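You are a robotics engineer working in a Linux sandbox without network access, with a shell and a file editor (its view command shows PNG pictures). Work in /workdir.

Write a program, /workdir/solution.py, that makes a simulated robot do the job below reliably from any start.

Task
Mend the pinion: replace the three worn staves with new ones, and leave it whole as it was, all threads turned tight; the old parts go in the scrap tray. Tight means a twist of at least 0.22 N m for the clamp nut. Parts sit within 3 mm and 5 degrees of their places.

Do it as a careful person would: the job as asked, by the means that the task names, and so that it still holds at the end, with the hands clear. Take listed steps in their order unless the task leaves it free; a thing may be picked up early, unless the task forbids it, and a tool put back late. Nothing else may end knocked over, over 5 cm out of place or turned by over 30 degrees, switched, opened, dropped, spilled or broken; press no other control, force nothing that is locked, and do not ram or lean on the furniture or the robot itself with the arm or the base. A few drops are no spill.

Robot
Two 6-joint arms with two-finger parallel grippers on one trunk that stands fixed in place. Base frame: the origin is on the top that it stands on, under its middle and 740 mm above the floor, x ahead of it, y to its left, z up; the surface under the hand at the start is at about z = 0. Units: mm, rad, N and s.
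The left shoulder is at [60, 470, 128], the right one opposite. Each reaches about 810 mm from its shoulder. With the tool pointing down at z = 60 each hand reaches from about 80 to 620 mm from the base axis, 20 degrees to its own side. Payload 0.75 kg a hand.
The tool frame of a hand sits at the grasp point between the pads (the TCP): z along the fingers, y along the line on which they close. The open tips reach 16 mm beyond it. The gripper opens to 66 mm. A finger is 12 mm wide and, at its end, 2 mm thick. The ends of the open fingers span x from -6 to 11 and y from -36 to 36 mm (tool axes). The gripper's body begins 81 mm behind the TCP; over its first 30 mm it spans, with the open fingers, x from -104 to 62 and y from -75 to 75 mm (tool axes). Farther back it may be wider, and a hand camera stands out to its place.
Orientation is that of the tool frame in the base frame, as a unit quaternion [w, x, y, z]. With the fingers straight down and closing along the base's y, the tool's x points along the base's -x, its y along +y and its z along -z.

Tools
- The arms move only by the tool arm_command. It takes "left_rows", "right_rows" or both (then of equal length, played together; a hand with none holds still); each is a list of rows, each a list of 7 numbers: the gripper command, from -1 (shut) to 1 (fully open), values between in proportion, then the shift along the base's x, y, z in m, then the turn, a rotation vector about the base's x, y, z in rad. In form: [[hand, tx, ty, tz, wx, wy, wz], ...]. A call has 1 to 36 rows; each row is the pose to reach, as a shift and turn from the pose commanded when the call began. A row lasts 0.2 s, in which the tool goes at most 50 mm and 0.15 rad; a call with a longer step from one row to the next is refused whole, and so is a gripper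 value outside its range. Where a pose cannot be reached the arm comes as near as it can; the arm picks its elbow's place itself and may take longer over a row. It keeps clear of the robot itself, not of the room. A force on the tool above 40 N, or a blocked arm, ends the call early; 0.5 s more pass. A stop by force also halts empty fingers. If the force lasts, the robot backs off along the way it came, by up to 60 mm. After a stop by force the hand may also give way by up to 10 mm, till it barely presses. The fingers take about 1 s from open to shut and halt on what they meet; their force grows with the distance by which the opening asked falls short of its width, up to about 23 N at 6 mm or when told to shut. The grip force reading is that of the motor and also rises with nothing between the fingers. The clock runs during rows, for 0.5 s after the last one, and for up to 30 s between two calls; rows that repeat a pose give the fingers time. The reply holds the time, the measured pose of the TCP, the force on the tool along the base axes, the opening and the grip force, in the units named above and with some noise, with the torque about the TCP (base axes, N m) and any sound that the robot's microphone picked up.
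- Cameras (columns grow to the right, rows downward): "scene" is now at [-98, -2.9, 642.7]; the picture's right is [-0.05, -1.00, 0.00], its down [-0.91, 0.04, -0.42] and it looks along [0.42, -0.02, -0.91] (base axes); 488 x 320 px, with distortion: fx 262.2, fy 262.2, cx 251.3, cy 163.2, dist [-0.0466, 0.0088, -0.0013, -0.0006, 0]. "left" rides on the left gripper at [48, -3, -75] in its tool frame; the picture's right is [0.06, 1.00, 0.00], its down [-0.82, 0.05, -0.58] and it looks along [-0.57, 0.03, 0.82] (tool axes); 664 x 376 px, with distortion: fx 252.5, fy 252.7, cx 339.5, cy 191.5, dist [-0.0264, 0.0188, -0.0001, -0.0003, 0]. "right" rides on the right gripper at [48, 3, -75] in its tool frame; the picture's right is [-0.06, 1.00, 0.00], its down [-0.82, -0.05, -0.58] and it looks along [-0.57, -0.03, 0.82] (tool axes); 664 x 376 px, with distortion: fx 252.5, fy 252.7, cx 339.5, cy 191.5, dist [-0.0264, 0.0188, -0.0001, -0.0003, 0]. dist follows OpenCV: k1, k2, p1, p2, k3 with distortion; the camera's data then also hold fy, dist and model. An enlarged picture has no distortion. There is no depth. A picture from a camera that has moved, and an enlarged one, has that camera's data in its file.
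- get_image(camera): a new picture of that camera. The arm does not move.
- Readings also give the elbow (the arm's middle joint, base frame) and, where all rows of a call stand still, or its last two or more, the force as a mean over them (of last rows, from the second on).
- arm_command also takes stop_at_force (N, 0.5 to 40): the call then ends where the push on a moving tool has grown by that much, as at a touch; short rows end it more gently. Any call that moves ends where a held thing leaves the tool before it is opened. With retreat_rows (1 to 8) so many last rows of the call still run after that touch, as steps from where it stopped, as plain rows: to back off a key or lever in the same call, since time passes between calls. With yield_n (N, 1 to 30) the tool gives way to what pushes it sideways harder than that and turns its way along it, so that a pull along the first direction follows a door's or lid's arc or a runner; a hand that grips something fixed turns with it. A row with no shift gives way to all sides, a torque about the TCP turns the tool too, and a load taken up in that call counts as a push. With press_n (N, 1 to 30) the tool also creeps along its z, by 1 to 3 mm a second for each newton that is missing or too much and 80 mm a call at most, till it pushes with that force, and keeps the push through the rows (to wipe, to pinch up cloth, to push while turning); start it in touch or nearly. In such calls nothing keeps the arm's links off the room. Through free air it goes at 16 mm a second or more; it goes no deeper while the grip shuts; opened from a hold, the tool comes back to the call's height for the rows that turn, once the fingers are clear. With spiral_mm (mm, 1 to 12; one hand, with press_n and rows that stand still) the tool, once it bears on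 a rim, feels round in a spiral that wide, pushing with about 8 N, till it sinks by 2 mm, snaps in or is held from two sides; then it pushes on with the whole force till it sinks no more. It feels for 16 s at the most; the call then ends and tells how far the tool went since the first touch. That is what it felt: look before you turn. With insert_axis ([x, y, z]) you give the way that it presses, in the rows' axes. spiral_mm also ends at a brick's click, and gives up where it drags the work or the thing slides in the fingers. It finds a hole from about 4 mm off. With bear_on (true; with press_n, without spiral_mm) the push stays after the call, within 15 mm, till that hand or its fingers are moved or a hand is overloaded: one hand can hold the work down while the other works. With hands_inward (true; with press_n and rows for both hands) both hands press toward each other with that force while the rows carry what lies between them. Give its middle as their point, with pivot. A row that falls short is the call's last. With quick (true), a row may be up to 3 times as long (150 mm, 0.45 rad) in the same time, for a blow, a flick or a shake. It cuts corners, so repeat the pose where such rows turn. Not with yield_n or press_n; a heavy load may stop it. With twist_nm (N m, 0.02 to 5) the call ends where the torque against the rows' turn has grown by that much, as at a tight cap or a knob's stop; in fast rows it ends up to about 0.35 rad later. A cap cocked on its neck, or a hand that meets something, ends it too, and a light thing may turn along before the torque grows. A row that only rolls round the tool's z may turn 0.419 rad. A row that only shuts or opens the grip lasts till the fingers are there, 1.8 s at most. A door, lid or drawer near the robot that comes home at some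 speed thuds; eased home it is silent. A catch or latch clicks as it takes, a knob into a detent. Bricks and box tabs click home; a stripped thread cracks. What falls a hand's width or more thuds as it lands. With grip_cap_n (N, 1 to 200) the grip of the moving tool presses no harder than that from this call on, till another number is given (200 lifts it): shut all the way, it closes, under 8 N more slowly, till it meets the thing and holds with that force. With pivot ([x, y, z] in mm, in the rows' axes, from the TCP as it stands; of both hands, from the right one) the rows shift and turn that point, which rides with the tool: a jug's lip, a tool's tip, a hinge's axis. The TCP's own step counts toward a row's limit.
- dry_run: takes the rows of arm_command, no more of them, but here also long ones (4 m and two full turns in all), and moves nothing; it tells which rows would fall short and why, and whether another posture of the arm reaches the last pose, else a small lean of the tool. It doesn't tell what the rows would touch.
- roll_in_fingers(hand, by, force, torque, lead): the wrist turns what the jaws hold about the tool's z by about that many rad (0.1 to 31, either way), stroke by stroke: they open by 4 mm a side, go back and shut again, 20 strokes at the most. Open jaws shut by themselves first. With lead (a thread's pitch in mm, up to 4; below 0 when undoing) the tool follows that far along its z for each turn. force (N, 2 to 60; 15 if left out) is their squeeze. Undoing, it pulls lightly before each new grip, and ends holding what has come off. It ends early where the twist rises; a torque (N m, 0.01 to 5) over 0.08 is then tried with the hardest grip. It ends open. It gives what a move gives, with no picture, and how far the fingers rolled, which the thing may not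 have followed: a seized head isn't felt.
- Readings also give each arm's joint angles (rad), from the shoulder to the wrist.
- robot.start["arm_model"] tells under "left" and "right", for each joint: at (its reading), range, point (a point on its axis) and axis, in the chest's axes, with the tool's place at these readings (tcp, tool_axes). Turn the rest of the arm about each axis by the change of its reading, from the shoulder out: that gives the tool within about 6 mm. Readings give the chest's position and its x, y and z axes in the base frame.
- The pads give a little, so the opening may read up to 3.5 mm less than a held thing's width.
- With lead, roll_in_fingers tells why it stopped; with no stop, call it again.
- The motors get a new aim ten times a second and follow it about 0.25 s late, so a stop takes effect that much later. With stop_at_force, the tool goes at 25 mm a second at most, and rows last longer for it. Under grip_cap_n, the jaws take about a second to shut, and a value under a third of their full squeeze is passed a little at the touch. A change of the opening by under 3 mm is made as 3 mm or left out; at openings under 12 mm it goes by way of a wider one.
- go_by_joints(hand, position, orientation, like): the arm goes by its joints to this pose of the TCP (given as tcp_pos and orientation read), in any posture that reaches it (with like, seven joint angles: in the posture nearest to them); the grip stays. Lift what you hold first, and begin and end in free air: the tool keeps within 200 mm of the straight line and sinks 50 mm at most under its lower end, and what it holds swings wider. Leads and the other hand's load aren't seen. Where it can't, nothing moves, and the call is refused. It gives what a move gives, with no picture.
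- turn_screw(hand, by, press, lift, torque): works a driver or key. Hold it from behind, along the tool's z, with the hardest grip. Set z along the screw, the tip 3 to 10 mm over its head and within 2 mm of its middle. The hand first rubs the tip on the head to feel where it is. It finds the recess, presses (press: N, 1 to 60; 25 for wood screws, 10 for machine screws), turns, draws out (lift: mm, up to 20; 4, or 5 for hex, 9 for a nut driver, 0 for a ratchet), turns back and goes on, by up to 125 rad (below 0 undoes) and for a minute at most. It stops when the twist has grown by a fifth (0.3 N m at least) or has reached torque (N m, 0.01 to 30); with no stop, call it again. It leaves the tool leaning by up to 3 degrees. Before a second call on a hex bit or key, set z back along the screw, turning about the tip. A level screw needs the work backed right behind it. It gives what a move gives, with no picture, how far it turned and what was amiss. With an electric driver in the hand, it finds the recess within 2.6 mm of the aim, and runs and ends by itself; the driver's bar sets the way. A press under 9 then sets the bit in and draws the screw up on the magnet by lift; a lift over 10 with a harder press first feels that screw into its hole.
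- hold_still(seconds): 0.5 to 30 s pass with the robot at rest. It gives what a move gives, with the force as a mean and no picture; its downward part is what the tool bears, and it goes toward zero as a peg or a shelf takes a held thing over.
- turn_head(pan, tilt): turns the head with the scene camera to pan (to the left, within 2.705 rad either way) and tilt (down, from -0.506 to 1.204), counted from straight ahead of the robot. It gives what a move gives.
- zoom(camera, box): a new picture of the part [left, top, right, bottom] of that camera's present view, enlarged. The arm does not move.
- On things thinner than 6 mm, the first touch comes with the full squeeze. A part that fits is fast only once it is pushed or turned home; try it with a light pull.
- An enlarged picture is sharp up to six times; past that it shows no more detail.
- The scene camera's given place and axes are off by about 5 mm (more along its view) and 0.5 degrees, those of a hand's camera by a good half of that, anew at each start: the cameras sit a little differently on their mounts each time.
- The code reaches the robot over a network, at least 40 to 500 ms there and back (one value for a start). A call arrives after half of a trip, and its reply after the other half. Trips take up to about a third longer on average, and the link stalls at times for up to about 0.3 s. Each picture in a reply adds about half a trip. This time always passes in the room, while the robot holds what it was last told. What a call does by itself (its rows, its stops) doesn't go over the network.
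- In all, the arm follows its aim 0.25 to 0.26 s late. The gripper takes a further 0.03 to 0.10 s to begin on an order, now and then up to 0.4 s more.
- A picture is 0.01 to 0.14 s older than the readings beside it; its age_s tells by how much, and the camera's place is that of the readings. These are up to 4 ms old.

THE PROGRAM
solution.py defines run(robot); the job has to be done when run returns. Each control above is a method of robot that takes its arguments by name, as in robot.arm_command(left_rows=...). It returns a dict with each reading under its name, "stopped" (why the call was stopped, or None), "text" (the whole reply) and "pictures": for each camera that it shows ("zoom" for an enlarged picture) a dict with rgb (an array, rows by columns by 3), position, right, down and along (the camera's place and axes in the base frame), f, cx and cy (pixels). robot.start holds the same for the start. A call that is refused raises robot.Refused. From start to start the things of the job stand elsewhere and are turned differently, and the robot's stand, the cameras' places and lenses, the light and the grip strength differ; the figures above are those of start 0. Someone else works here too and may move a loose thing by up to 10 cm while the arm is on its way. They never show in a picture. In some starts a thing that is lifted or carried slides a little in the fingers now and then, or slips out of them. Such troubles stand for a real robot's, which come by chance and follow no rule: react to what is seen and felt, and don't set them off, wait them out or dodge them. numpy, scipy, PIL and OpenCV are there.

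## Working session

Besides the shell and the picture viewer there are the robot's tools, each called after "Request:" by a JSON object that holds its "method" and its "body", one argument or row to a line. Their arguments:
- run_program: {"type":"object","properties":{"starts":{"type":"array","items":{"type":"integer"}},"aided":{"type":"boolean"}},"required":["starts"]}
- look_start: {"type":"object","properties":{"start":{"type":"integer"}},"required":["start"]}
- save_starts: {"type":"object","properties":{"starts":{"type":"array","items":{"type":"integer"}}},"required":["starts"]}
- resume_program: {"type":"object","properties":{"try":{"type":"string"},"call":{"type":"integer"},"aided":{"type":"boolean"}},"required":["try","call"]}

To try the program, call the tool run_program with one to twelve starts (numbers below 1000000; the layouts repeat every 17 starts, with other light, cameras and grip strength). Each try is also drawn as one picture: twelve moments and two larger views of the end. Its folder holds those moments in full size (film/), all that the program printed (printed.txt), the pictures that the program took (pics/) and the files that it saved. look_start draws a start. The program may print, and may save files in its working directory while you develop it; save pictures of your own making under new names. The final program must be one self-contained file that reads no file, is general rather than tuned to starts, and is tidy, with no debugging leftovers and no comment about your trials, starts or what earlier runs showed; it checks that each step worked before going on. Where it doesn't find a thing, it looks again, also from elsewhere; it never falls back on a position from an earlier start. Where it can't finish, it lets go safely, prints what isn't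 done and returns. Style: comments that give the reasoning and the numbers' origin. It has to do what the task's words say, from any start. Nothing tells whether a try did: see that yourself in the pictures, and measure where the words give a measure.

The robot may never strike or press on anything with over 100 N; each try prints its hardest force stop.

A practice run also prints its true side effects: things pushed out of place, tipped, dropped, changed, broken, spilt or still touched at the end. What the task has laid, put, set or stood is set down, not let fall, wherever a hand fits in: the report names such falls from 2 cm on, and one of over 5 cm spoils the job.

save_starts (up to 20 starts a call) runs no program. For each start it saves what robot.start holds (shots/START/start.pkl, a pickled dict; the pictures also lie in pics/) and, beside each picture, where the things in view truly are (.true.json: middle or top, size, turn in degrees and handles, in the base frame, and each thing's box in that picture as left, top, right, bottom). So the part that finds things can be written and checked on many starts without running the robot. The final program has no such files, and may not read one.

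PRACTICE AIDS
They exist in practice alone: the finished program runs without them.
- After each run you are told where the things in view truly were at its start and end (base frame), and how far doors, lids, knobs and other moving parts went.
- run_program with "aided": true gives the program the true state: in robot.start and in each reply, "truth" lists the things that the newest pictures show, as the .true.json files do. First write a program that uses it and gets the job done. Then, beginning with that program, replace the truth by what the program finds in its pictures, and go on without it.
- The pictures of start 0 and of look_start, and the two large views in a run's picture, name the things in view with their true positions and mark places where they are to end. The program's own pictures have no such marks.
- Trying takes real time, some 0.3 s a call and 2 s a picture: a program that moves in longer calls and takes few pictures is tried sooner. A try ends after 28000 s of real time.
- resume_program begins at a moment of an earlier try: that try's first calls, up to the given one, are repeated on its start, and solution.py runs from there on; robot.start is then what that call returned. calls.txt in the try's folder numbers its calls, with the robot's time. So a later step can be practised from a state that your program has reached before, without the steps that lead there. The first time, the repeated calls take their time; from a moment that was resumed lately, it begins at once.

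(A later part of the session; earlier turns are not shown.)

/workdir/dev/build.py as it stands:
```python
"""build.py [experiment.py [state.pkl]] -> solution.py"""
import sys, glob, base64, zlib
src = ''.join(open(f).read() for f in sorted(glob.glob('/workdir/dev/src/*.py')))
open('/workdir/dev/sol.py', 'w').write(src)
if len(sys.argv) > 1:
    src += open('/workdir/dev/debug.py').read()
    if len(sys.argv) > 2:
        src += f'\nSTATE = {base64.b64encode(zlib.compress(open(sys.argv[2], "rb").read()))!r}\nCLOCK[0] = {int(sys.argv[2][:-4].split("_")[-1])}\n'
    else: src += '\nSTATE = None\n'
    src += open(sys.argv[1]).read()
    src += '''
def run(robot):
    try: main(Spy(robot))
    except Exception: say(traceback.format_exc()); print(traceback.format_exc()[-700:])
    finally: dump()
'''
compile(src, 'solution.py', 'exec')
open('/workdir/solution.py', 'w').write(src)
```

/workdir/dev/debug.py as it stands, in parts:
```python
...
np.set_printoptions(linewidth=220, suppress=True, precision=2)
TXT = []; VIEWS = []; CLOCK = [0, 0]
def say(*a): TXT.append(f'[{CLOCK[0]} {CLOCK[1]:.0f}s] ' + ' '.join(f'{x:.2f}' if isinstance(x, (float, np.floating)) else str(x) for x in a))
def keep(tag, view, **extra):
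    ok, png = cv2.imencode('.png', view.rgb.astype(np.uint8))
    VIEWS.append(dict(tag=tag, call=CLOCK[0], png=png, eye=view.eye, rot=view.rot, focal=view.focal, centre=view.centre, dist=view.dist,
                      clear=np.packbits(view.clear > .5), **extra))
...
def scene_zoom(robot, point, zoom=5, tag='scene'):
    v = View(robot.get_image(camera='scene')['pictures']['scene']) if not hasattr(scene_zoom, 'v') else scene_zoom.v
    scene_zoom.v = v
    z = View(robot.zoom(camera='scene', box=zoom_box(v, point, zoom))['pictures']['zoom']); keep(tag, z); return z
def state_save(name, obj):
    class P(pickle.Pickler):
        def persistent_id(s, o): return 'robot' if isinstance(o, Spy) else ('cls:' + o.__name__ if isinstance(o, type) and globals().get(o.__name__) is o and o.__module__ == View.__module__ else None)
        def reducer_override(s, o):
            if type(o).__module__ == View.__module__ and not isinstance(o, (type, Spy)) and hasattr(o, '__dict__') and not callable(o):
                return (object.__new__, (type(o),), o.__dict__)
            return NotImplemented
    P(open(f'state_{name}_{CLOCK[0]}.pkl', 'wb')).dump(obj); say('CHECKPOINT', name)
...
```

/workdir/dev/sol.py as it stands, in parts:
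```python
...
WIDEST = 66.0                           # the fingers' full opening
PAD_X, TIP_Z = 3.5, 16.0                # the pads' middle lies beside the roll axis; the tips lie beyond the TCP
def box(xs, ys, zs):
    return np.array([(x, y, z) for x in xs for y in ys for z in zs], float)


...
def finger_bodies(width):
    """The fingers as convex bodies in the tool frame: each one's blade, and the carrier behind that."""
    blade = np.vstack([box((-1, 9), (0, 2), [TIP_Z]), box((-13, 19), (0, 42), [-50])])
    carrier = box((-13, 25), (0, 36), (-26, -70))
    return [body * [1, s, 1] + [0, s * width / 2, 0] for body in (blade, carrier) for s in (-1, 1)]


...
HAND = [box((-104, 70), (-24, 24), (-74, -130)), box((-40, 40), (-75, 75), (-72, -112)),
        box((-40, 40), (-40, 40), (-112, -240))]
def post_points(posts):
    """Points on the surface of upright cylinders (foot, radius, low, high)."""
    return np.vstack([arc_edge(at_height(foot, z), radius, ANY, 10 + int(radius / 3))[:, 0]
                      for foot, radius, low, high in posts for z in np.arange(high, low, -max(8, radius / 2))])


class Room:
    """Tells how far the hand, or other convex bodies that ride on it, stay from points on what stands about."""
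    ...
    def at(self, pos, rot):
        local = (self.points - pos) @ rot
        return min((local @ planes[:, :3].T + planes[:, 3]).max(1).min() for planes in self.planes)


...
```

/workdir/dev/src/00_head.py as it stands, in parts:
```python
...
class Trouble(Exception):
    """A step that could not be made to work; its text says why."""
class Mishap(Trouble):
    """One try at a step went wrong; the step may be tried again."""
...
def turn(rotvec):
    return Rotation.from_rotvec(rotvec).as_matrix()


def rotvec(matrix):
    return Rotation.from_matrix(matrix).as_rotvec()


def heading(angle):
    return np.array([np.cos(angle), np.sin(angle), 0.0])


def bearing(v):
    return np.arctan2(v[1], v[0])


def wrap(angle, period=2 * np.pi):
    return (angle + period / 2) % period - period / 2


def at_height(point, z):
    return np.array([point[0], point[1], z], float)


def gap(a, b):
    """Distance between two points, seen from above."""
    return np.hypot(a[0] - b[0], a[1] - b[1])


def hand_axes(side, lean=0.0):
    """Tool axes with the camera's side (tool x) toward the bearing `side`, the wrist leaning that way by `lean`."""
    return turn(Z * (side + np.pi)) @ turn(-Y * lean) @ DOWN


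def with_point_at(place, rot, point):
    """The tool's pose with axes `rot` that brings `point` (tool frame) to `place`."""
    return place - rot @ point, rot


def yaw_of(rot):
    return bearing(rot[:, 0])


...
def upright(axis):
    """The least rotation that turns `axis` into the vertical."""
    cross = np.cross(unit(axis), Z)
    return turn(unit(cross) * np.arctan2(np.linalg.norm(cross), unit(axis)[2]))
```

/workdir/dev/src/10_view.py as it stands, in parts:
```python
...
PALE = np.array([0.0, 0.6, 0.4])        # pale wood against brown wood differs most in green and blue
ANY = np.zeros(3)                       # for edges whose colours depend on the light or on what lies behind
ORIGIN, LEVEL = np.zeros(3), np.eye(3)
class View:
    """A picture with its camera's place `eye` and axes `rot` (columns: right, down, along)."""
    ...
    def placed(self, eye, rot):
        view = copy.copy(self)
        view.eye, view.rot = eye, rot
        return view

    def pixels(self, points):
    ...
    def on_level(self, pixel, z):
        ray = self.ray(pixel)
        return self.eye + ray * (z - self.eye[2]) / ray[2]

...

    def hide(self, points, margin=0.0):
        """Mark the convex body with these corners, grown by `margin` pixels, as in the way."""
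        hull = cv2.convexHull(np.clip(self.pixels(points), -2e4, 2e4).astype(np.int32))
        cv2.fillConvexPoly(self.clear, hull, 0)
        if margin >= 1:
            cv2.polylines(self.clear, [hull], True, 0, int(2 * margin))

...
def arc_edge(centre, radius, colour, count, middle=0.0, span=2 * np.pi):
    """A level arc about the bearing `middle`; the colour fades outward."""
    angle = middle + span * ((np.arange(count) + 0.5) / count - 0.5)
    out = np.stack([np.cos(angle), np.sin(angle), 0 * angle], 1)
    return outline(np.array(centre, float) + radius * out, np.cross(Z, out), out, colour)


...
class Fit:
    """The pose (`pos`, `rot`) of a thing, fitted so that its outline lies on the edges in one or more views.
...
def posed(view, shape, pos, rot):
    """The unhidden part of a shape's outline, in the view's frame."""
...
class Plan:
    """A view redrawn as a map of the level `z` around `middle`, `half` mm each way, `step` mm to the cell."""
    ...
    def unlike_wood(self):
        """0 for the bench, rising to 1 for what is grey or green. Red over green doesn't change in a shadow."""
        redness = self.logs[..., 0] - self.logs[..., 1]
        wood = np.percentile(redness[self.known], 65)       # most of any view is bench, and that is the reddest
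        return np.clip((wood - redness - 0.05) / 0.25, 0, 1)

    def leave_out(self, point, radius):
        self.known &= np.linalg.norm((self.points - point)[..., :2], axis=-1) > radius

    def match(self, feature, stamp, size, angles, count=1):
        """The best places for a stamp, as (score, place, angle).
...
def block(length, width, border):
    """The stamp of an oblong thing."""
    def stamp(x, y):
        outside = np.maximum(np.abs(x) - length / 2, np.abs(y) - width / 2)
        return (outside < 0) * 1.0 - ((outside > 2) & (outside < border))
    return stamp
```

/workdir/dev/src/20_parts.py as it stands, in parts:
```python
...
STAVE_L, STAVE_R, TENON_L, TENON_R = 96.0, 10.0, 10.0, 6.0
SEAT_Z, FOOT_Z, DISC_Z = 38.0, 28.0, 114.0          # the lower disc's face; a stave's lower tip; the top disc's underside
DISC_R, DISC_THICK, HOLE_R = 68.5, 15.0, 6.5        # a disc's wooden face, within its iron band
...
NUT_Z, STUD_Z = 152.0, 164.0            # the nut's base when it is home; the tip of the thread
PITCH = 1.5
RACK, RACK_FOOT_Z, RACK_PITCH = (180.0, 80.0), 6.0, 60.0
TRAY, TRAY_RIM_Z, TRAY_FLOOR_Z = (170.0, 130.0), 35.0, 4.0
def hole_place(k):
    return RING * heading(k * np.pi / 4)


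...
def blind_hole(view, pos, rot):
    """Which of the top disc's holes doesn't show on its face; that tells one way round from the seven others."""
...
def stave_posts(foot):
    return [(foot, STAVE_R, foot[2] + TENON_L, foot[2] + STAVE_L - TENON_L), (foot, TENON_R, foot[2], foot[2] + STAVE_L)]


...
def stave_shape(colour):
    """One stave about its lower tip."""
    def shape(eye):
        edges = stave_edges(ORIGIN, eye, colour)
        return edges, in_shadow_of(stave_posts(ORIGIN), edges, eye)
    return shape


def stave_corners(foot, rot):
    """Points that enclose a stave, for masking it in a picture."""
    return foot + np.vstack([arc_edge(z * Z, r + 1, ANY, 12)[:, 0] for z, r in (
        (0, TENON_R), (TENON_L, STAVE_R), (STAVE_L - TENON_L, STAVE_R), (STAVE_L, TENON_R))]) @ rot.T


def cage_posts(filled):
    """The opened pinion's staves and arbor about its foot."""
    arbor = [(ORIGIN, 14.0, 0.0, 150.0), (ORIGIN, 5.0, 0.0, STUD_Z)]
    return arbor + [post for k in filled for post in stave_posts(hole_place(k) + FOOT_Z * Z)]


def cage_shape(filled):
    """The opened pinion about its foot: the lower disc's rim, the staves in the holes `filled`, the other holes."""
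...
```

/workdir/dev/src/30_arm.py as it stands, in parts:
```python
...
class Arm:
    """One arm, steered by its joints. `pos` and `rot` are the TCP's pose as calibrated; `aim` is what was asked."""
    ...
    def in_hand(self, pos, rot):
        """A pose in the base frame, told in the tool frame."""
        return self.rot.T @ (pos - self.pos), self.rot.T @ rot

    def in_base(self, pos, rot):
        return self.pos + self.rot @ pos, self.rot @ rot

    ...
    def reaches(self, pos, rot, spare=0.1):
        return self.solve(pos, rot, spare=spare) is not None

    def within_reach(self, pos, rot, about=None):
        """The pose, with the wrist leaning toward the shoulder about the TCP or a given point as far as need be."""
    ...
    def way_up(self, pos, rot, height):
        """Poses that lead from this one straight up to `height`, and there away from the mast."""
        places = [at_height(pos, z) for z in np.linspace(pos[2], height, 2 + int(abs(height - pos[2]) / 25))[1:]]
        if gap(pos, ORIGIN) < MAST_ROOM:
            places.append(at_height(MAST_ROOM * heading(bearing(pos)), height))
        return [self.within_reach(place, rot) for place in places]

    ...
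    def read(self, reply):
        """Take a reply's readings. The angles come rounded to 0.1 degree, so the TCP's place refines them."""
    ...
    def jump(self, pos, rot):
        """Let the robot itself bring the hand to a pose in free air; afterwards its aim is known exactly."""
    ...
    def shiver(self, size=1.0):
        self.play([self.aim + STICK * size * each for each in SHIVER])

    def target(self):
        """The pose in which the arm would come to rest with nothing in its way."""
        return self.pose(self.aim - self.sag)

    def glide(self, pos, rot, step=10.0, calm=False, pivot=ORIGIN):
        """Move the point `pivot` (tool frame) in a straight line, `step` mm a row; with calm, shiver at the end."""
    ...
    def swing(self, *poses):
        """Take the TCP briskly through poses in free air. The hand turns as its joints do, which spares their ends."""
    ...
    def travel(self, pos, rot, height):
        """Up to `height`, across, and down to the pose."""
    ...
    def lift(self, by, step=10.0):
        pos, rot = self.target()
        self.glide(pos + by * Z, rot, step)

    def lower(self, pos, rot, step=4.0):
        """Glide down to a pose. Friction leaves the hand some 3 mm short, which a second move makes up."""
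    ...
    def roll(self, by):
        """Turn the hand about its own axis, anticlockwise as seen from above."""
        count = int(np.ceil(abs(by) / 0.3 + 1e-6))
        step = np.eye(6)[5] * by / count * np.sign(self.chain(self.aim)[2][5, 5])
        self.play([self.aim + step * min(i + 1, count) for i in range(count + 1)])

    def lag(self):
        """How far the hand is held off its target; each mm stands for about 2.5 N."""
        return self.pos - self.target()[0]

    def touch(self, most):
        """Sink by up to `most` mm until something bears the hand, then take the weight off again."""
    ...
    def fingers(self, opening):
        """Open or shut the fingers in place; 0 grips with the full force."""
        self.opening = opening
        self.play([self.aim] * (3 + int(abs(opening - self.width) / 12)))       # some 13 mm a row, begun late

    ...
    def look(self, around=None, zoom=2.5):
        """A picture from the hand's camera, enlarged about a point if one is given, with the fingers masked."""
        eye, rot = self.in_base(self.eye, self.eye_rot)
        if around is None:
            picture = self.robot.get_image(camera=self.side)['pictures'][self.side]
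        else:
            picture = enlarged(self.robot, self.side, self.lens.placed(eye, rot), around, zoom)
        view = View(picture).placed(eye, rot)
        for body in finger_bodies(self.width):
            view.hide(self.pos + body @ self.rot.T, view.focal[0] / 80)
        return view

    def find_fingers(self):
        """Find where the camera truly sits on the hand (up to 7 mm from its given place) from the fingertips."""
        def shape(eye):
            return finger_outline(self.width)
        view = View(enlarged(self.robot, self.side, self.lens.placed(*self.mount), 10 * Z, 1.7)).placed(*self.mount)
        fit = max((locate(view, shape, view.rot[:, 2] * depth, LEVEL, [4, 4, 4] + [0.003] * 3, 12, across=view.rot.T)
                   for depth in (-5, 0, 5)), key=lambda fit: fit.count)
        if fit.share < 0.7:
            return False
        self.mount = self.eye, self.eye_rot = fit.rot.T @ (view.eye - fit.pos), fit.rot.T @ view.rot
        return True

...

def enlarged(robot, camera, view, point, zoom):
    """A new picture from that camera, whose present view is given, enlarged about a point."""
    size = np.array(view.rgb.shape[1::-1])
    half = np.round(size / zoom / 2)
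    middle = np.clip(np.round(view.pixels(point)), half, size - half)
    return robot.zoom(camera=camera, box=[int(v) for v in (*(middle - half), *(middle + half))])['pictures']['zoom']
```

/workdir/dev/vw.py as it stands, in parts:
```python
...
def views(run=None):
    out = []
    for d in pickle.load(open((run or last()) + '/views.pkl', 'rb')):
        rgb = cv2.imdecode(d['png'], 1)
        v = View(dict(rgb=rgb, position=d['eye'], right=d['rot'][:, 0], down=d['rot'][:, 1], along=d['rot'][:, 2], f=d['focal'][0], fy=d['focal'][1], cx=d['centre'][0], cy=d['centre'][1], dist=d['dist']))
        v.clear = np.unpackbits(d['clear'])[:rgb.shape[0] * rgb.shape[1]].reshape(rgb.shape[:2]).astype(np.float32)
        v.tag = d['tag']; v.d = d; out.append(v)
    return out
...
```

```bash
cd /workdir; python3 - <<'E'
p='dev/src/30_arm.py'; s=open(p).read()
s=s.replace('''        places = [at_height(pos, z) for z in np.linspace(pos[2], height, 2 + int(abs(height - pos[2]) / 25))[1:]]
''','''        height = max(height, pos[2])
        places = [at_height(pos, z) for z in np.linspace(pos[2], height, 2 + int((height - pos[2]) / 25))[1:]]
''')
s=s.replace('''        eye, rot = self.in_base(self.eye, self.eye_rot)
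        if around is None:
            picture = self.robot.get_image(camera=self.side)['pictures'][self.side]
        else:
            picture = enlarged(self.robot, self.side, self.lens.placed(eye, rot), around, zoom)
        view = View(picture).placed(eye, rot)
''','''        if around is None:
            self.read(self.robot.get_image(camera=self.side))
        else:
            lens = self.lens.placed(*self.in_base(self.eye, self.eye_rot))
            self.read(self.robot.zoom(camera=self.side, box=lens.box(around, zoom)))
        picture = self.reply['pictures'][self.side if around is None else 'zoom']
        view = View(picture).placed(*self.in_base(self.eye, self.eye_rot))
''')
s=s.replace('''        view = View(enlarged(self.robot, self.side, self.lens.placed(*self.mount), 10 * Z, 1.7)).placed(*self.mount)
''','''        reply = self.robot.zoom(camera=self.side, box=self.lens.placed(*self.mount).box(10 * Z, 1.7))
        view = View(reply['pictures']['zoom']).placed(*self.mount)
''')
s=s[:s.index('\n\ndef enlarged')]
s=s.replace('''    def lag(self):''','''    def twist(self, by, about, rise=0.0):
        """Turn the hand about the vertical through a point, anticlockwise as seen from above."""
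        parts = int(np.ceil(abs(by) / 2))
        for _ in range(parts):
            pos, rot = self.target()
            self.glide(about + turn(by / parts * Z) @ (pos - about) + rise / parts * Z, turn(by / parts * Z) @ rot,
                       pivot=rot.T @ (about - pos))

    def lag(self):''')
open(p,'w').write(s)
p='dev/src/10_view.py'; s=open(p).read()
s=s.replace('''    def hide(self, points''','''    def box(self, point, zoom):
        """The part of this picture to ask for, to have it enlarged about a point."""
        size = np.array(self.rgb.shape[1::-1])
        half = np.round(size / zoom / 2)
        middle = np.clip(np.round(self.pixels(point)), half, size - half)
        return [int(v) for v in (*(middle - half), *(middle + half))]

    def hide(self, points''')
open(p,'w').write(s)
E
cat > dev/src/40_bench.py <<'E'


# ---------------------------------------------------------------------------------------------------------------
# The bench as a whole: what stands where, and which arm is out

CLEAR_Z = 215.0                         # the TCP's height at which fingers, nut and disc pass over the pinion
CARRY_Z = 275.0                         # and that at which a stave's lower tip does
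HEAD_POSES = [(0.0, 1.05), (0.4, 0.95), (-0.4, 0.95), (0.0, 0.7)]       # pan and tilt; the first takes in the bench


class Bench:
    """Finds the pinion, and calibrates both arms on it. `centre` and `axes` are the pose of the pinion's foot."""

    def __init__(self, robot):
        self.robot = robot
        self.arms = [Arm(robot, side) for side in ('left', 'right')]
        self.out = None         # the arm that is at work; the other is parked
        self.head = None

    def nearest(self, place):
        return min(self.arms, key=lambda arm: gap(arm.shoulder, place))

    @staticmethod
    def parked(arm):
        """High and to the arm's own side, where it hides nothing from the scene camera."""
        pos = np.array([290.0, np.sign(arm.shoulder[1]) * 400, 320.0])
        return pos, hand_axes(bearing(arm.shoulder - pos))

    def use(self, arm):
        """Make room for this arm, or with None park both."""
        if self.out not in (None, arm):
            self.out.travel(*self.parked(self.out), CLEAR_Z if self.out.opening else CARRY_Z)
        self.out = arm
        return arm

    def overviews(self):
        """Pictures of the bench with the arms out of the way, from one pose of the head after another."""
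        self.use(None)
        for pose in HEAD_POSES:
            if pose != self.head:
                self.robot.turn_head(pan=pose[0], tilt=pose[1])
                self.head = pose
            yield View(self.robot.get_image(camera='scene')['pictures']['scene'])

    def survey(self):
        for arm in self.arms:
            pos, rot = self.parked(arm)
            arm.jump(pos, rot)
            arm.place(pos, rot, within=3)
            # Dark things behind the fingers can spoil their outline, so another background is tried if need be.
            for side in (0.0, 1.0, -1.0):
                arm.swing((pos, turn(side * Z) @ rot))
                if arm.find_fingers():
                    break
            else:
                raise Trouble(f'the {arm.side} camera does not see its fingers')
        self.find_pinion()
        for arm in sorted(self.arms, key=lambda arm: -gap(arm.shoulder, self.centre)):
            self.calibrate(self.use(arm))

    def find_pinion(self):
        """The ring of dark holes in the top disc is like nothing else on the bench."""
        for view in self.overviews():
            plan = Plan(view, (280, 0), (260, 400), DISC_Z + DISC_THICK)
            red = plan.logs[..., 0]
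            dark_spots = np.clip((ndimage.grey_closing(red, 11) - red) / 0.3, 0, 1)
            for _, place, angle in plan.match(dark_spots, holes_stamp, 68, np.radians(np.arange(0, 45, 5)), 2):
                close = View(self.robot.zoom(camera='scene', box=view.box(place, 3))['pictures']['zoom'])
                fit = locate(close, disc_shape, at_height(place, DISC_Z), LEVEL, [5, 5, 5, 0.01, 0.01, 0.1], 20,
                             angle + np.array([-0.1, 0, 0.1]))
                if fit.share > 0.6:
                    self.centre = at_height(close.on_level(close.pixels(fit.pos), DISC_Z), 0)
                    self.axes = turn(wrap(yaw_of(fit.rot), np.pi / 4) * Z)
                    return
        raise Trouble('the pinion was not found')

    def calibrate(self, arm):
        """Look at the top disc from several sides and leans; four such views tell the arm's errors apart."""
        disc, home, sightings = self.centre + DISC_Z * Z, bearing(arm.shoulder - self.centre), []
        for side, lean, z in ((0, 0, 235), (1.2, 0, 215), (-1.2, 0, 215), (0, 0.4, 210), (0.6, 0.2, 225), (-0.6, 0.2, 225)):
            pos = at_height(disc + heading(home + side) * (35 + 120 * lean), z)
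            arm.travel(*arm.within_reach(pos, hand_axes(home + side, lean), disc), CLEAR_Z)
            arm.place(*arm.target(), tries=1)
            view = arm.look()
            # Before the first sighting the hand may be 6 degrees and 30 mm from where it is read.
            fit = locate(view, disc_shape, disc, self.axes, [10, 10, 10, 0.1, 0.1, 0.1], 15 if sightings else 35,
                         np.array([-0.1, 0, 0.1]))
            if fit.share > 0.6:
                sightings.append((arm.joints, view.rot.T @ (fit.pos - view.eye), view.rot.T @ fit.rot))
                if arm.calibrate(sightings, disc, self.axes) < 1.5 and len(sightings) >= 4:
                    return
        raise Trouble(f'the {arm.side} arm could not be calibrated')

    def not_bench(self, view, z):
        """A plan of the level z, with how unlike the bench's wood each cell is; the robot and the pinion left out."""
        plan = Plan(view, (320, 0), (360, 480), z, 3.0)
        feature = plan.unlike_wood()
        for place, radius in [(self.centre, 95), (ORIGIN, 70)] + [(arm.shoulder, 100) for arm in self.arms]:
            plan.leave_out(place, radius)
        return plan, feature

    def find_oblong(self, name, size, z):
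        """The rough place and yaw of the rack or the tray, told by the size of its patch on the wood."""
        for view in self.overviews():
            plan, feature = self.not_bench(view, z)
            score, place, yaw = plan.match(feature, block(*size, 22), 135, np.radians(np.arange(0, 180, 5)))[0]
            if score > 0.42:
                return at_height(place, 0), yaw
        raise Trouble(f'the {name} was not found')

    def free_spot(self, arm, radius, taken=()):
        """A bare place on the bench, near the pinion, for a thing of that radius; `taken` are (place, radius)."""
        plan, feature = self.not_bench(next(self.overviews()), 0)
        for place, size in [(self.centre, 105), *taken]:
            plan.leave_out(place, size)
        bare = plan.known & ~ndimage.binary_opening(feature > 0.35, np.ones((3, 3)))     # seams and grain are thin
        room = ndimage.distance_transform_edt(np.pad(bare, 1))[1:-1, 1:-1] * plan.step - radius
        places, room = plan.points[::3, ::3].reshape(-1, 3), room[::3, ::3].ravel()
        worth = np.minimum(room, 50) - 0.1 * np.linalg.norm(places - self.centre, axis=1)
        for i in np.argsort(-worth):
            place = places[i]
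            # Only the bench between the arms' bases is known to be level with them.
            if room[i] > 10 and place[0] > 60 and abs(place[1]) < 420 and gap(place, ORIGIN) > 170 and \
                    gap(place, arm.shoulder) > 200 and arm.reaches(place + CLEAR_Z * Z, hand_axes(self.facing(arm, place))):
                return place
        raise Trouble('there is no free place on the bench')

    @staticmethod
    def facing(arm, place):
        """The best side for the camera: toward the shoulder spares the wrist's ends, toward the mast the hand's back."""
        home = bearing(arm.shoulder - place)
        return home + np.clip(wrap(bearing(-place) - home) / 2, -0.7, 0.7)

    def look_down(self, arm, place, side, distance, zoom=None, height=CLEAR_Z):
        """Look at a place from that far above. The fingers leave the view clear about 18 degrees off the vertical."""
        pos = place + heading(side) * (0.32 * distance - arm.eye[0]) + (distance + arm.eye[2]) * Z
        self.use(arm).travel(*arm.within_reach(pos, hand_axes(side), place), height)
        return arm.look(place, zoom) if zoom else arm.look()

    def standing(self, arm):
        """What stands fixed about an arm, as posts: the mast, with a margin, and its own base."""
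        return [(ORIGIN, 42.0, 60.0, 450.0), (ORIGIN, 60.0, 0.0, 120.0), (arm.shoulder, 80.0, 0.0, 200.0)]
E
cat > dev/src/50_clamp.py <<'E'


# ---------------------------------------------------------------------------------------------------------------
# The nut and the top disc

NUT_HELD = np.array([0.7, 0.0, 24.0])   # the nut's base in the tool frame when the pads hold its wings' tips
NUT_WIDTH, HUB_WIDTH = 53.0, 41.6       # the opening then, and with the disc's hub between the pads
HUB_HELD = np.array([PAD_X, 0.0, 36.0])
NUT_LOOSE_Z = 162.0                     # where the nut's base rests on the stud before the thread takes
# The tips' grip slips at about 0.3 N m. For more the fingers stand as a fork, 30 mm apart, and push on the wings'
# faces, which they meet 53 degrees from crosswise.
FORK, FORK_PLAY = 30.0, 0.93
TIGHT = 0.38                            # N m beyond the wrist's friction; well over the 0.22 asked, as readings are rough


def next_from(begin, angle, way, period=np.pi):
    """The first bearing from `begin` on, going that way round, which equals `angle` but for whole periods."""
    return begin + way * ((way * (angle - begin)) % period)


class Clamp:
    """Takes the nut and the top disc off and puts them back, with the arm that is nearer."""

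    def __init__(self, bench):
        self.bench, self.centre = bench, bench.centre
        self.arm = bench.nearest(bench.centre)
        self.side = bench.facing(self.arm, self.centre)
        self.nut = self.centre + NUT_Z * Z          # where each was last seen or put
        self.disc = self.centre + DISC_Z * Z

    def see_nut(self, place):
        side = self.bench.facing(self.arm, place)
        view = self.bench.look_down(self.arm, place + 12 * Z, side, 130, 2.0)
        fit = locate(view, nut_shape, place, LEVEL, [3, 3, 3, 0.01, 0.01, 0.1], 20, np.radians(np.arange(0, 180, 10)))
        return fit if fit.share > 0.4 else None

    def see_disc(self, place):
        view = self.bench.look_down(self.arm, place + DISC_THICK * Z, self.bench.facing(self.arm, place), 190)
        fit = locate(view, bare_disc_shape, place, LEVEL, [3, 3, 4, 0.03, 0.03, 0.1], 25, np.radians(np.arange(0, 90, 5)))
        fit.rot = fit.rot @ turn(blind_hole(view, fit.pos, fit.rot) // 2 * np.pi / 2 * Z)
        return fit if fit.share > 0.6 else None

    def take(self, place, side, held, width):
        """Grip a thing from above so that its point `place` comes to lie at `held` in the tool frame."""
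        arm = self.arm
        pos, rot = with_point_at(place, hand_axes(side), held)
        arm.opening = WIDEST
        arm.travel(pos + 30 * Z, rot, pos[2] + 30)
        arm.place(pos + 30 * Z, rot)
        arm.lower(pos, rot)
        arm.fingers(0)
        if abs(arm.width - width) > 3:
            raise Mishap(f'the fingers closed to {arm.width:.0f} mm, not {width:.0f}')

    def see_held(self, shape, pos, rot, zoom, least):
        """Find how a thing that should have about this pose truly lies in the hand."""
        view = self.arm.look(pos + 15 * Z, zoom) if zoom else self.arm.look()
        fit = locate(view, shape, pos, rot, [3, 3, 3, 0.05, 0.05, 0.03], 8)
        if fit.share < least:
            raise Mishap('the part does not show in the hand')
        return self.arm.in_hand(fit.pos, fit.rot)

    def set_down(self, spot, held):
        """Carry what the hand holds to the spot, feel for the bench and let go. Gives the place of its point `held`."""
        arm = self.arm
        pos, rot = with_point_at(spot + 25 * Z, hand_axes(self.bench.facing(arm, spot)), held)
        arm.travel(pos, rot, CLEAR_Z)
        arm.place(pos, rot, tries=1)
        arm.lower(pos - 17 * Z, rot)
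        if not arm.touch(30):
            raise Mishap('the bench was not felt')
        place = arm.pos + arm.rot @ held
        arm.fingers(WIDEST)
        arm.lift(40)
        return place

    # The thread

    def stand_fork(self, base, wings, begin, way):
        """Stand the fingers crosswise to the wings, at the first such bearing from `begin` on; gives that bearing."""
        arm = self.arm
        side = next_from(begin, wings + way * 0.4, way)         # 0.4 takes up some of the play beforehand
        pos, rot = with_point_at(base, hand_axes(side), np.array([PAD_X, 0, NUT_HELD[2] + 1]))
        arm.travel(pos + 30 * Z, rot, pos[2] + 30)
        arm.place(pos + 30 * Z, rot)
        arm.lower(pos, rot)
        arm.fingers(FORK)
        return side

    def stroke(self, base, wings, way):
        """Grip the wings' tips and turn, 1 to undo or -1 to do up, as far as the stroke goes. Gives the angle."""
        arm = self.arm
        side = next_from(self.side - way * (np.pi / 2 + 0.1), wings + np.pi / 2, way)
        pos, rot = with_point_at(base, hand_axes(side), NUT_HELD)
        arm.roll(side - self.side - wrap(yaw_of(arm.target()[1]) - self.side))
        arm.lower(pos, rot)
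        arm.fingers(0)
        if abs(arm.width - NUT_WIDTH) > 3:
            raise Mishap("the fingers missed the nut's wings")
        angle = self.side + way * np.pi / 2 - side
        arm.roll(angle)
        return angle

    def nut_off(self):
        arm, spot = self.arm, self.bench.free_spot(self.arm, 35, [(self.disc_spot, 100)])
        fit = self.see_nut(self.nut)
        if not fit:
            raise Mishap('the nut was not seen')
        base, wings = fit.pos, yaw_of(fit.rot)
        self.stand_fork(base, wings, self.side - 2.0, 1)
        arm.twist(FORK_PLAY, base)
        wings += 0.4
        arm.fingers(WIDEST)
        arm.lift(6)
        for _ in range(20):
            angle = self.stroke(base, wings, 1)
            wings, base = wings + angle, base + angle / (2 * np.pi) * PITCH * Z
            # A pull of some 15 N: on its thread the nut stays where it is.
            before = arm.pos[2]
            arm.glide(arm.target()[0] + (before + 8 - arm.target()[0][2]) * Z, arm.target()[1], 2.0)
            if arm.pos[2] - before > 3:
                break
            arm.lift(-5, 2.5)
            arm.fingers(WIDEST)
            arm.lift(4)
        else:
            raise Trouble('the nut does not come off')
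        arm.lift(25)
        self.nut = self.set_down(spot, NUT_HELD)

    def disc_off(self):
        arm = self.arm
        fit = self.see_disc(self.disc)
        if not fit:
            raise Mishap('the top disc was not seen')
        self.take(fit.pos, self.side, HUB_HELD, HUB_WIDTH)
        held = self.see_held(bare_disc_shape, fit.pos, fit.rot, None, 0.55)
        self.disc_home = arm.in_base(*held)
        arm.lift(25, 2.5)
        arm.lift(CLEAR_Z + 5 - arm.pos[2], 5)
        self.disc = self.set_down(self.disc_spot, held[0])

    def disc_on(self):
        arm = self.arm
        fit = self.see_disc(self.disc)
        if not fit:
            raise Mishap('the top disc was not seen')
        home, axes = self.disc_home[0], turn(yaw_of(self.disc_home[1]) * Z)
        # The turn that the disc needs is shared out between the hand's bearings here and over the pinion.
        there = self.side + wrap(yaw_of(fit.rot) - yaw_of(axes))
        here = self.bench.facing(arm, fit.pos)
        self.take(fit.pos, here + wrap(there - here) / 2, HUB_HELD, HUB_WIDTH)
        held = arm.in_hand(fit.pos, fit.rot)
        hover = home + (STUD_Z + 12 - DISC_Z) * Z
        arm.travel(*with_point_at(hover, axes @ held[1].T, held[0]), CLEAR_Z)
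        arm.place(*arm.target(), tries=1)
        held = self.see_held(bare_disc_shape, *arm.in_base(*held), None, 0.55)
        arm.place(*with_point_at(hover, axes @ held[1].T, held[0]), 0.6, held[0])
        pos, rot = with_point_at(home, axes @ held[1].T, held[0])
        arm.glide(pos + 12 * Z, rot, 3)
        arm.glide(pos - 5 * Z, rot, 1.5)
        arm.shiver(0.6)
        arm.lift(arm.lag()[2] - 1, 2)
        arm.fingers(WIDEST)
        arm.lift(40)
        fit = self.see_disc(home)

    def nut_on(self):
        arm = self.arm
        fit = self.see_nut(self.nut)
        if not fit:
            raise Mishap('the nut was not seen')
        side = next_from(self.bench.facing(arm, fit.pos) - np.pi / 2, yaw_of(fit.rot) + np.pi / 2, 1)
        self.take(fit.pos, side, NUT_HELD, NUT_WIDTH)
        held = arm.in_hand(fit.pos, fit.rot)
        stud = at_height(self.disc_home[0], self.disc_home[0][2] - DISC_Z)
        hover, rot = stud + (STUD_Z + 12) * Z, hand_axes(self.side + np.pi / 2)
        arm.travel(*with_point_at(hover, rot, held[0]), CLEAR_Z)
        arm.place(*arm.target(), tries=1)
        held = self.see_held(nut_shape, *arm.in_base(*held), 2.0, 0.35)
        rot = upright(rot @ held[1][:, 2]) @ rot
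        arm.place(*with_point_at(hover, rot, held[0]), 0.6, held[0])
        base = stud + NUT_LOOSE_Z * Z
        arm.glide(*with_point_at(base - 5 * Z, rot, held[0]), 2)
        arm.shiver(0.6)
        arm.twist(-np.pi, base)
        wings, base = self.side, base - PITCH / 2 * Z
        for _ in range(9):
            arm.fingers(WIDEST)
            arm.lift(6)
            angle = self.stroke(base, wings, -1)
            wings, base = wings + angle, base + angle / (2 * np.pi) * PITCH * Z
        arm.fingers(WIDEST)
        arm.lift(30)
        self.nut = base

    def tighten(self):
        arm = self.arm
        fit = self.see_nut(self.nut)
        if not fit:
            raise Mishap('the nut was not seen')
        base, wings = fit.pos, yaw_of(fit.rot)
        for _ in range(7):
            side = self.stand_fork(base, wings, self.side + 2.0, -1)
            idle = []
            while side > self.side - 1.85 or len(idle) < 6:
                arm.twist(-0.12, base)
                side -= 0.12
                idle.append(arm.torque[2])
                if len(idle) > 3 and idle[-1] - np.mean(idle[:3]) > TIGHT:
                    arm.twist(0.3, base)
                    arm.fingers(WIDEST)
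                    arm.lift(30)
                    return
            wings, base = side + FORK_PLAY, at_height(base, max(base[2] - PITCH / 2, NUT_Z))
            arm.fingers(WIDEST)
        raise Trouble('the nut does not get tight')
E
cat > dev/src/60_staves.py <<'E'


# ---------------------------------------------------------------------------------------------------------------
# The staves

STAVE_PADS = np.array([PAD_X, 0.0, 8.0])            # the middle of the pads' part that bears on a stave
STAVE_HOLD = 79.0                       # how far above its lower tip; any deeper and the fingers meet its neighbours
STAVE_WIDTH, STAVE_OPENING = 18.4, 26.0
HOVER = 25.0                            # a stave is lined up this far above its seat


def stave_grip(foot, side, lean):
    return with_point_at(foot + STAVE_HOLD * Z, hand_axes(side, lean), STAVE_PADS)


class Staves:
    """Carries the worn staves from the opened pinion to the tray, and new ones from the rack to the pinion."""

    def __init__(self, bench):
        self.bench = bench
        self.filled = set(range(8))
        self.tray = self.rack = None
        self.scrapped, self.slots = 0, [-1, 0, 1]

    def foot(self, k, cage=None):
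        pos, rot = (cage.pos, cage.rot) if cage else (self.bench.centre, self.bench.axes)
        return pos + rot @ (hole_place(k) + FOOT_Z * Z)

    def see_cage(self, view):
        fit = Fit([view], cage_shape(self.filled), self.bench.centre, self.bench.axes, [3, 3, 3, 0.01, 0.01, 0.02], 4)
        if fit.share < 0.55:
            raise Mishap('the opened pinion does not look as it should')
        return fit

    def find_worn(self, arm):
        """The three greyest staves, by red over blue on their tops, which no shadow changes."""
        centre = self.bench.centre
        for side in self.bench.facing(arm, centre) + np.array([0, 1.0, -1.0]):
            view = self.bench.look_down(arm, centre + DISC_Z * Z, side, 190, 1.5)
            cage, warmth = self.see_cage(view), []
            for k in range(8):
                colours = view.colours(arc_edge(self.foot(k, cage) + (STAVE_L - TENON_L) * Z, 8, ANY, 24)[:, 0])
                warmth.append(np.median(np.log(colours[:, 0] / colours[:, 2])) if len(colours) > 8 else np.nan)
            order = np.argsort(warmth)
            steps = np.diff(np.sort(warmth))
            if np.isfinite(warmth).all() and np.argmax(steps) == 2:
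                return [int(k) for k in order[:3]]
        raise Trouble('three worn staves could not be told from the others')

    def choose_grip(self, arm, foot, posts, choices):
        """Of (side, lean, cost) the best for gripping a stave there: with room for the hand, in reach and cheap."""
        room = Room(HAND + finger_bodies(STAVE_OPENING), post_points(posts + self.bench.standing(arm)))
        rated = [(min(room.at(*stave_grip(foot, side, lean)), 2.5) - cost, side, lean) for side, lean, cost in choices]
        for _, side, lean in sorted(rated, reverse=True):
            pos, rot = stave_grip(foot, side, lean)
            if room.at(pos, rot) > -2 and arm.reaches(pos, rot) and arm.reaches(pos + (HOVER + 10) * Z, rot):
                return side, lean
        raise Mishap(f'the {arm.side} hand finds no room at a stave')

    def grip_in_cage(self, arm, k):
        """The fingers close along the ring, give or take 35 degrees, with the camera outside it."""
        centre, axes = self.bench.centre, self.bench.axes
        posts = [(centre + axes @ foot, r, max(low, 80), high) for foot, r, low, high in cage_posts(self.filled - {k})]
        radial = bearing(self.foot(k) - centre)
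        return self.choose_grip(arm, self.foot(k), posts, [
            (radial + skew, lean, abs(skew) + 2.5 * abs(lean))
            for skew in np.arange(-6, 7) * 0.1 for lean in np.arange(-6, 4) * 0.1])

    def take(self, arm, foot, side, lean, colour):
        """Grip the stave that stands at about `foot`, and draw it out. Gives its pose in the hand."""
        pos, rot = stave_grip(foot + 35 * Z, side, lean)
        arm.opening = STAVE_OPENING
        self.bench.use(arm).travel(pos, rot, CLEAR_Z)
        arm.place(pos, rot, tries=1)
        fit = locate(arm.look(foot + 70 * Z, 2), stave_shape(colour), foot, LEVEL, [3, 3, 2, 0.01, 0.01, 0.001], 8)
        if fit.share < 0.55:
            raise Mishap('the stave was not seen')
        foot = fit.pos + fit.rot[:, 2] * STAVE_HOLD - STAVE_HOLD * Z
        arm.place(*stave_grip(foot + 35 * Z, side, lean), point=STAVE_PADS)
        arm.lower(*stave_grip(foot, side, lean))
        arm.fingers(0)
        if abs(arm.width - STAVE_WIDTH) > 2.5:
            raise Mishap('the fingers missed the stave')
        held = arm.in_hand(fit.pos, fit.rot)
        arm.lift(HOVER, 3)
        return held

    def see_held(self, arm, view, held, colour):
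        """How the stave truly lies in the hand; it is masked in the view afterwards."""
        fit = locate(view, stave_shape(colour), *arm.in_base(*held), [3, 3, 4, 0.06, 0.06, 0.001], 6)
        if fit.share < 0.5:
            raise Mishap('the stave does not show in the hand')
        view.hide(stave_corners(fit.pos, fit.rot), 3)
        return arm.in_hand(fit.pos, fit.rot)

    # Out

    def laying(self, tray, side, lean, held, lane):
        """The poses that lay a stave down: its tip on the tray's floor, the hand sinks in an arc about that, and the
        stave swivels between the pads until it lies within 15 mm of the floor."""
        pivot = np.linalg.norm(held[0] - STAVE_PADS)
        tip = tray + heading(side) * -46 + heading(side + np.pi / 2) * lane + (TRAY_FLOOR_Z + 3) * Z
        return [with_point_at(tip + pivot * (np.cos(tilt) * Z + np.sin(tilt) * heading(side)),
                              hand_axes(side, lean + 0.4 + share * (-0.25 - lean)), STAVE_PADS)
                for share, tilt in zip(np.linspace(0, 1, 5), np.linspace(0.4, 1.22, 5))]

    def scrap(self, k):
        bench = self.bench
        self.tray = self.tray or bench.find_oblong('tray', TRAY, 28)
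        arm = bench.nearest(self.tray[0])
        side, lean = self.grip_in_cage(arm, k)
        held = self.take(arm, self.foot(k), side, lean, ANY)
        self.filled.discard(k)
        place, yaw = self.tray
        view = bench.look_down(arm, place + 20 * Z, bench.facing(arm, place), 300, height=CARRY_Z)
        held = self.see_held(arm, view, held, ANY)
        fit = locate(view, tray_shape, place, turn(yaw * Z), [4, 4, 3, 0.01, 0.01, 0.1], 30, np.radians([-10, -5, 0, 5, 10]))
        if fit.share < 0.5:
            raise Mishap('the tray was not seen')
        self.tray = place, yaw = fit.pos, yaw_of(fit.rot)
        room = Room(HAND, post_points(bench.standing(arm) + [(bench.centre, 85.0, 0.0, 170.0)]))
        # The wrist leans toward the robot rather than toward whatever stands behind the tray.
        for quarter in sorted(range(4), key=lambda i: np.cos(yaw + i * np.pi / 2) + 0.6 * (i % 2)):
            lane = (-1, 1, 0)[self.scrapped % 3] * (45 if quarter % 2 else 27)
            poses = self.laying(place, yaw + quarter * np.pi / 2, lean, held, lane)
            if all(arm.reaches(*pose) and room.at(*pose) > 10 for pose in poses):
                break
        else:
            raise Trouble('the hand finds no room over the tray')
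        pos, rot = poses[0]
        arm.travel(pos + 45 * Z, rot, 200)
        arm.place(pos + 45 * Z, rot, tries=1)
        arm.glide(pos, rot, 5)
        for pose in poses[1:]:
            arm.glide(*pose, 4)
        arm.fingers(32)
        arm.lift(50)
        self.scrapped += 1

    # In

    def renew(self, k):
        bench = self.bench
        self.rack = self.rack or bench.find_oblong('rack', RACK, 10)
        place, yaw = self.rack
        arm = bench.nearest(place)
        side, lean = self.grip_in_cage(arm, k)
        feet = [place + heading(yaw) * RACK_PITCH * slot + RACK_FOOT_Z * Z for slot in self.slots]
        view = bench.look_down(arm, feet[0] + 50 * Z, bench.facing(arm, place), 220, 1.5)
        fit = locate(view, stave_shape(PALE), feet[0], LEVEL, [3, 3, 2, 0.01, 0.01, 0.001], 25)
        if fit.share < 0.55:
            raise Mishap('no new stave was seen')
        posts = [post for foot in feet[1:] for post in stave_posts(foot + fit.pos - feet[0])]
        home = bench.facing(arm, fit.pos)
        at_rack, _ = self.choose_grip(arm, fit.pos, posts + [(bench.centre, 80.0, 0.0, 165.0)],
                                      [(home + skew, lean, 0.5 * abs(skew)) for skew in np.arange(-12, 13) * 0.25])
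        held = self.take(arm, fit.pos, at_rack, lean, PALE)
        self.slots.pop(0)
        rot = hand_axes(side, lean)
        arm.travel(*with_point_at(self.foot(k) + HOVER * Z, rot, held[0]), CARRY_Z)
        arm.place(*arm.target(), tries=1)
        view = arm.look(self.foot(k) + 60 * Z, 1.7)
        held = self.see_held(arm, view, held, PALE)
        foot = self.foot(k, self.see_cage(view))
        rot = upright(rot @ held[1][:, 2]) @ rot
        arm.place(*with_point_at(foot + HOVER * Z, rot, held[0]), 0.6, held[0])
        arm.glide(*with_point_at(foot - 5 * Z, rot, held[0]), 2)
        if arm.in_base(*held)[0][2] - foot[2] > 3:
            arm.shiver()
        arm.lift(arm.lag()[2] - 1, 2)
        arm.fingers(STAVE_OPENING)
        arm.lift(35, 5)
        self.filled.add(k)
        view = arm.look(foot + 70 * Z, 2)
        fit = locate(view, stave_shape(PALE), foot, LEVEL, [3, 3, 4, 0.05, 0.05, 0.001], 6)
E
python3 - <<'E'
p='/workdir/dev/debug.py'; s=open(p).read()
s=s.replace("zoom_box(v, point, zoom)","v.box(point, zoom)")
s=s.replace("def say(*a): TXT.append(f'[{CLOCK[0]} {CLOCK[1]:.0f}s] ' + ' '.join(f'{x:.2f}' if isinstance(x, (float, np.floating)) else str(x) for x in a))",
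"def say(*a): TXT.append(f'[{CLOCK[0]} {CLOCK[1]:.0f}s] ' + ' '.join(f'{x:.2f}' if isinstance(x, (float, np.floating)) else str(x) for x in a))")
s=s.replace("cv2.imencode('.png', view.rgb.astype(np.uint8))","cv2.imencode('.png', view.rgb.astype(np.uint8)) if PNG else cv2.imencode('.jpg', view.rgb.astype(np.uint8), [1, 93])")
s=s.replace("TXT = [];","PNG = True; TXT = [];")
s+='''
import sys as _sys, time as _time
def _caller(d=2):
    f = _sys._getframe(d)
    while f.f_code.co_name.startswith(('<', '_')) and f.f_back: f = f.f_back
    return f.f_code.co_name + '<' + f.f_back.f_code.co_name
def _report(view, shape, fit, pos, rot, who):
    say('FIT', who, fit.pos, 'moved', fit.pos - pos, np.degrees(rotvec(fit.rot @ rot.T)), f'share {fit.share:.2f} n {fit.count}')
    if VIEWS and VIEWS[-1].get('id') == id(view.rgb) and VIEWS[-1]['call'] == CLOCK[0]:
        VIEWS[-1]['pts'] = np.vstack([VIEWS[-1]['pts'], posed(view, shape, fit.pos, fit.rot)[:, 0]])
    else: keep(who.split('<')[0], view, pts=posed(view, shape, fit.pos, fit.rot)[:, 0], id=id(view.rgb), prior=(pos, rot), fit=(fit.pos, fit.rot))
_locate = locate; _inside = [0]
def locate(view, shape, pos, rot, *a, **k):
    _inside[0] += 1
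    try: fit = _locate(view, shape, pos, rot, *a, **k)
    finally: _inside[0] -= 1
    _report(view, shape, fit, pos, rot, _caller()); return fit
_fit = Fit.__init__
def _init(self, views, shape, pos, rot, *a, **k):
    _fit(self, views, shape, pos, rot, *a, **k)
    if not _inside[0]: _report(views[0], shape, self, pos, rot, _caller())
Fit.__init__ = _init
def _trace(cls, name, after):
    f = getattr(cls, name)
    def _g(self, *a, **k):
        c0 = CLOCK[0]; r = f(self, *a, **k); after(self, a, k, r, CLOCK[0] - c0, _caller()); return r
    setattr(cls, name, _g)
def _arm(name):
    def _after(a, args, k, r, n, who):
        if who.split('<')[0] in ('lift', 'lower', 'place', 'touch', 'twist', 'travel'): return
        say(f'  {a.side[0]}.{name}', *[x for x in args[:1] if np.ndim(x) == 0], f'({n})', who.split('<')[0], 'pos', a.pos.round(1), 'lag', a.lag().round(1), 'w', a.width, f'tz {a.torque[2]:.2f}', '' if r is None else r)
    _trace(Arm, name, _after)
for _n in ('place', 'lift', 'lower', 'glide', 'roll', 'twist', 'touch', 'fingers', 'shiver', 'travel'): _arm(_n)
_trace(Arm, 'calibrate', lambda a, args, k, r, n, who: say('CAL', a.side, r, np.degrees(a.zeros), a.shift, a.eye))
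_trace(Staves, 'choose_grip', lambda s, args, k, r, n, who: say('GRIP', args[0].side, args[1], np.degrees(r)))
_trace(Staves, 'find_worn', lambda s, args, k, r, n, who: say('WORN', r))
_trace(Bench, 'free_spot', lambda s, args, k, r, n, who: say('SPOT', r))
_trace(Bench, 'find_oblong', lambda s, args, k, r, n, who: say('OBLONG', args[0], r[0], np.degrees(r[1])))
'''
open(p,'w').write(s)
E
cat > dev/y1.py <<'E'
def main(robot):
    b = Bench(robot); b.survey(); say(b.centre, np.degrees(yaw_of(b.axes)))
    c = Clamp(b); s = Staves(b)
    c.disc_spot = b.free_spot(c.arm, 70)
    state_save('cal', (b, c, s))
    c.nut_off()
    c.disc_off()
    s.worn = s.find_worn(c.arm)
    b.use(None)
    state_save('open', (b, c, s))
    for k in s.worn: s.scrap(k)
    b.use(None)
    state_save('out', (b, c, s))
    for k in s.worn: s.renew(k)
    b.use(None)
    state_save('in', (b, c, s))
    c.disc_on()
    state_save('disc', (b, c, s))
    c.nut_on()
    c.tighten()
    b.use(None)
E
python3 dev/build.py dev/y1.py
```

```text
(no output)
```

Request:
{"method": "run_program", "body": {
  "starts": [0]
}}

```text
start 0: the program ran to its end; ended at 23 s after 14 calls; force stops 0; side effects: none; picture: runs/019_start0/film.png
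truly, at the start (base frame, mm): pale stave middle [298.0, 333.0, 54.0], turned -94.0 degrees; pale stave middle [230.0, 75.0, 76.0], turned -90.0 degrees; pale stave middle [294.0, 273.0, 54.0], turned -94.0 degrees; pale stave middle [160.0, 75.0, 76.0], turned -90.0 degrees; pale stave middle [290.0, 213.0, 54.0], turned -94.0 degrees; pale stave middle [160.0, 5.0, 76.0], turned -90.0 degrees; top disc middle [195.0, 40.0, 133.0], turned -90.0 degrees; clamp nut middle [195.0, 40.0, 165.0], turned -90.0 degrees; worn stave middle [145.0, 40.0, 76.0], turned -90.0 degrees; scrap top [234.0, -188.0, 4.0], turned -118.0 degrees; stave rack middle [294.0, 273.0, 8.0], turned -94.0 degrees; lantern leaflet middle [459.0, -210.0, 133.0], turned -90.0 degrees; scrap tray middle [234.0, -188.0, 18.0], turned -118.0 degrees
truly, at the end (base frame, mm): pale stave middle [195.0, -10.0, 76.0], turned -90.0 degrees; pale stave middle [298.0, 333.0, 54.0], turned -94.0 degrees; pale stave middle [230.0, 75.0, 76.0], turned -90.0 degrees; pale stave middle [294.0, 273.0, 54.0], turned -94.0 degrees; pale stave middle [160.0, 75.0, 76.0], turned -90.0 degrees; pale stave middle [290.0, 213.0, 54.0], turned -94.0 degrees; pale stave middle [160.0, 5.0, 76.0], turned -90.0 degrees; top disc middle [195.0, 40.0, 133.0], turned -90.0 degrees; clamp nut middle [195.0, 40.0, 165.0], turned -90.0 degrees; worn stave middle [230.0, 5.0, 76.0], turned -90.0 degrees; worn stave middle [195.0, 90.0, 76.0], turned -90.0 degrees; worn stave middle [145.0, 40.0, 76.0], turned -90.0 degrees; scrap top [234.0, -188.0, 4.0], turned -118.0 degrees; scrap tray middle [234.0, -188.0, 18.0], turned -118.0 degrees; stave rack middle [294.0, 273.0, 8.0], turned -94.0 degrees; lantern leaflet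 middle [459.0, -210.0, 133.0], turned -90.0 degrees
ot))
         ~~~~^^^^^^^^^^^^
  File "solution.py", line 1508, in main
    b = Bench(robot); b.survey(); say(b.centre, np.degrees(yaw_of(b.axes)))
                      ~~~~~~~~^^
  File "solution.py", line 945, in survey
    self.calibrate(self.use(arm))
    ~~~~~~~~~~~~~~^^^^^^^^^^^^^^^
  File "solution.py", line 970, in calibrate
    view = arm.look()
  File "solution.py", line 839, in look
    self.read(self.robot.get_image(camera=self.side))
    ~~~~~~~~~^^^^^^^^^^^^^^^^^^^^^^^^^^^^^^^^^^^^^^^^
  File "solution.py", line 683, in read
    joints = np.array(reply[self.side + '_joint angles'])[JOINTS]
                      ~~~~~^^^^^^^^^^^^^^^^^^^^^^^^^^^^^
KeyError: 'right_joint angles'
```

```bash
cd /workdir; python3 - <<'E'
p='dev/src/30_arm.py'; s=open(p).read()
s=s.replace('''        if around is None:
            self.read(self.robot.get_image(camera=self.side))
        else:
            lens = self.lens.placed(*self.in_base(self.eye, self.eye_rot))
            self.read(self.robot.zoom(camera=self.side, box=lens.box(around, zoom)))
        picture = self.reply['pictures'][self.side if around is None else 'zoom']
        view = View(picture).placed(*self.in_base(self.eye, self.eye_rot))
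''','''        camera = self.in_base(self.eye, self.eye_rot)
        if around is None:
            picture = self.robot.get_image(camera=self.side)['pictures'][self.side]
        else:
            part = self.lens.placed(*camera).box(around, zoom)
            picture = self.robot.zoom(camera=self.side, box=part)['pictures']['zoom']
        view = View(picture).placed(*camera)
''')
open(p,'w').write(s)
E
python3 dev/build.py dev/y1.py; cat runs/019_start0/say.txt | cut -c1-200 | head -12
```

```text
[2 4s]   l.place (1) survey pos [290.8 400.5 315.5] lag [0. 0. 0.] w 66.00 tz 0.04 
[4 6s] FIT find_fingers<survey [ 0.68  0.29 -0.05] moved [-2.19  0.46  4.04] [-0.09  0.03 -0.33] share 0.87 n 71
[4 6s] FIT find_fingers<survey [0.66 0.27 0.  ] moved [0.66 0.27 0.  ] [-0.1   0.05 -0.34] share 0.87 n 71
[4 6s] FIT find_fingers<survey [ 0.67  0.28 -0.01] moved [ 3.54  0.1  -4.1 ] [-0.08  0.02 -0.33] share 0.85 n 70
[6 10s]   r.place (1) survey pos [ 290.2 -399.7  315.5] lag [0. 0. 0.] w 66.00 tz -0.05 
[8 11s] FIT find_fingers<survey [-0.53  2.9  -3.49] moved [-3.4   2.73  0.6 ] [-0.1  -0.09  0.04] share 0.91 n 74
[8 11s] FIT find_fingers<survey [-0.54  2.9  -3.49] moved [-0.54  2.9  -3.49] [-0.1  -0.09  0.05] share 0.90 n 73
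[8 11s] FIT find_fingers<survey [-0.54  2.9  -3.49] moved [ 2.33  3.08 -7.58] [-0.1  -0.08  0.04] share 0.90 n 73
[11 13s] FIT find_pinion<survey [191.98  44.53 114.72] moved [-2.02 -1.47  0.72] [-0.32  0.16  0.32] share 0.89 n 250
[12 19s]   r.travel (1) calibrate pos [185.8  13.6 223.7] lag [  2.1   2.9 -11.3] w 66.00 tz 0.11 
[13 22s]   r.place (1) calibrate pos [184.3  12.  226.6] lag [0. 0. 0.] w 66.00 tz 0.00 
[14 22s] Traceback (most recent call last):
```

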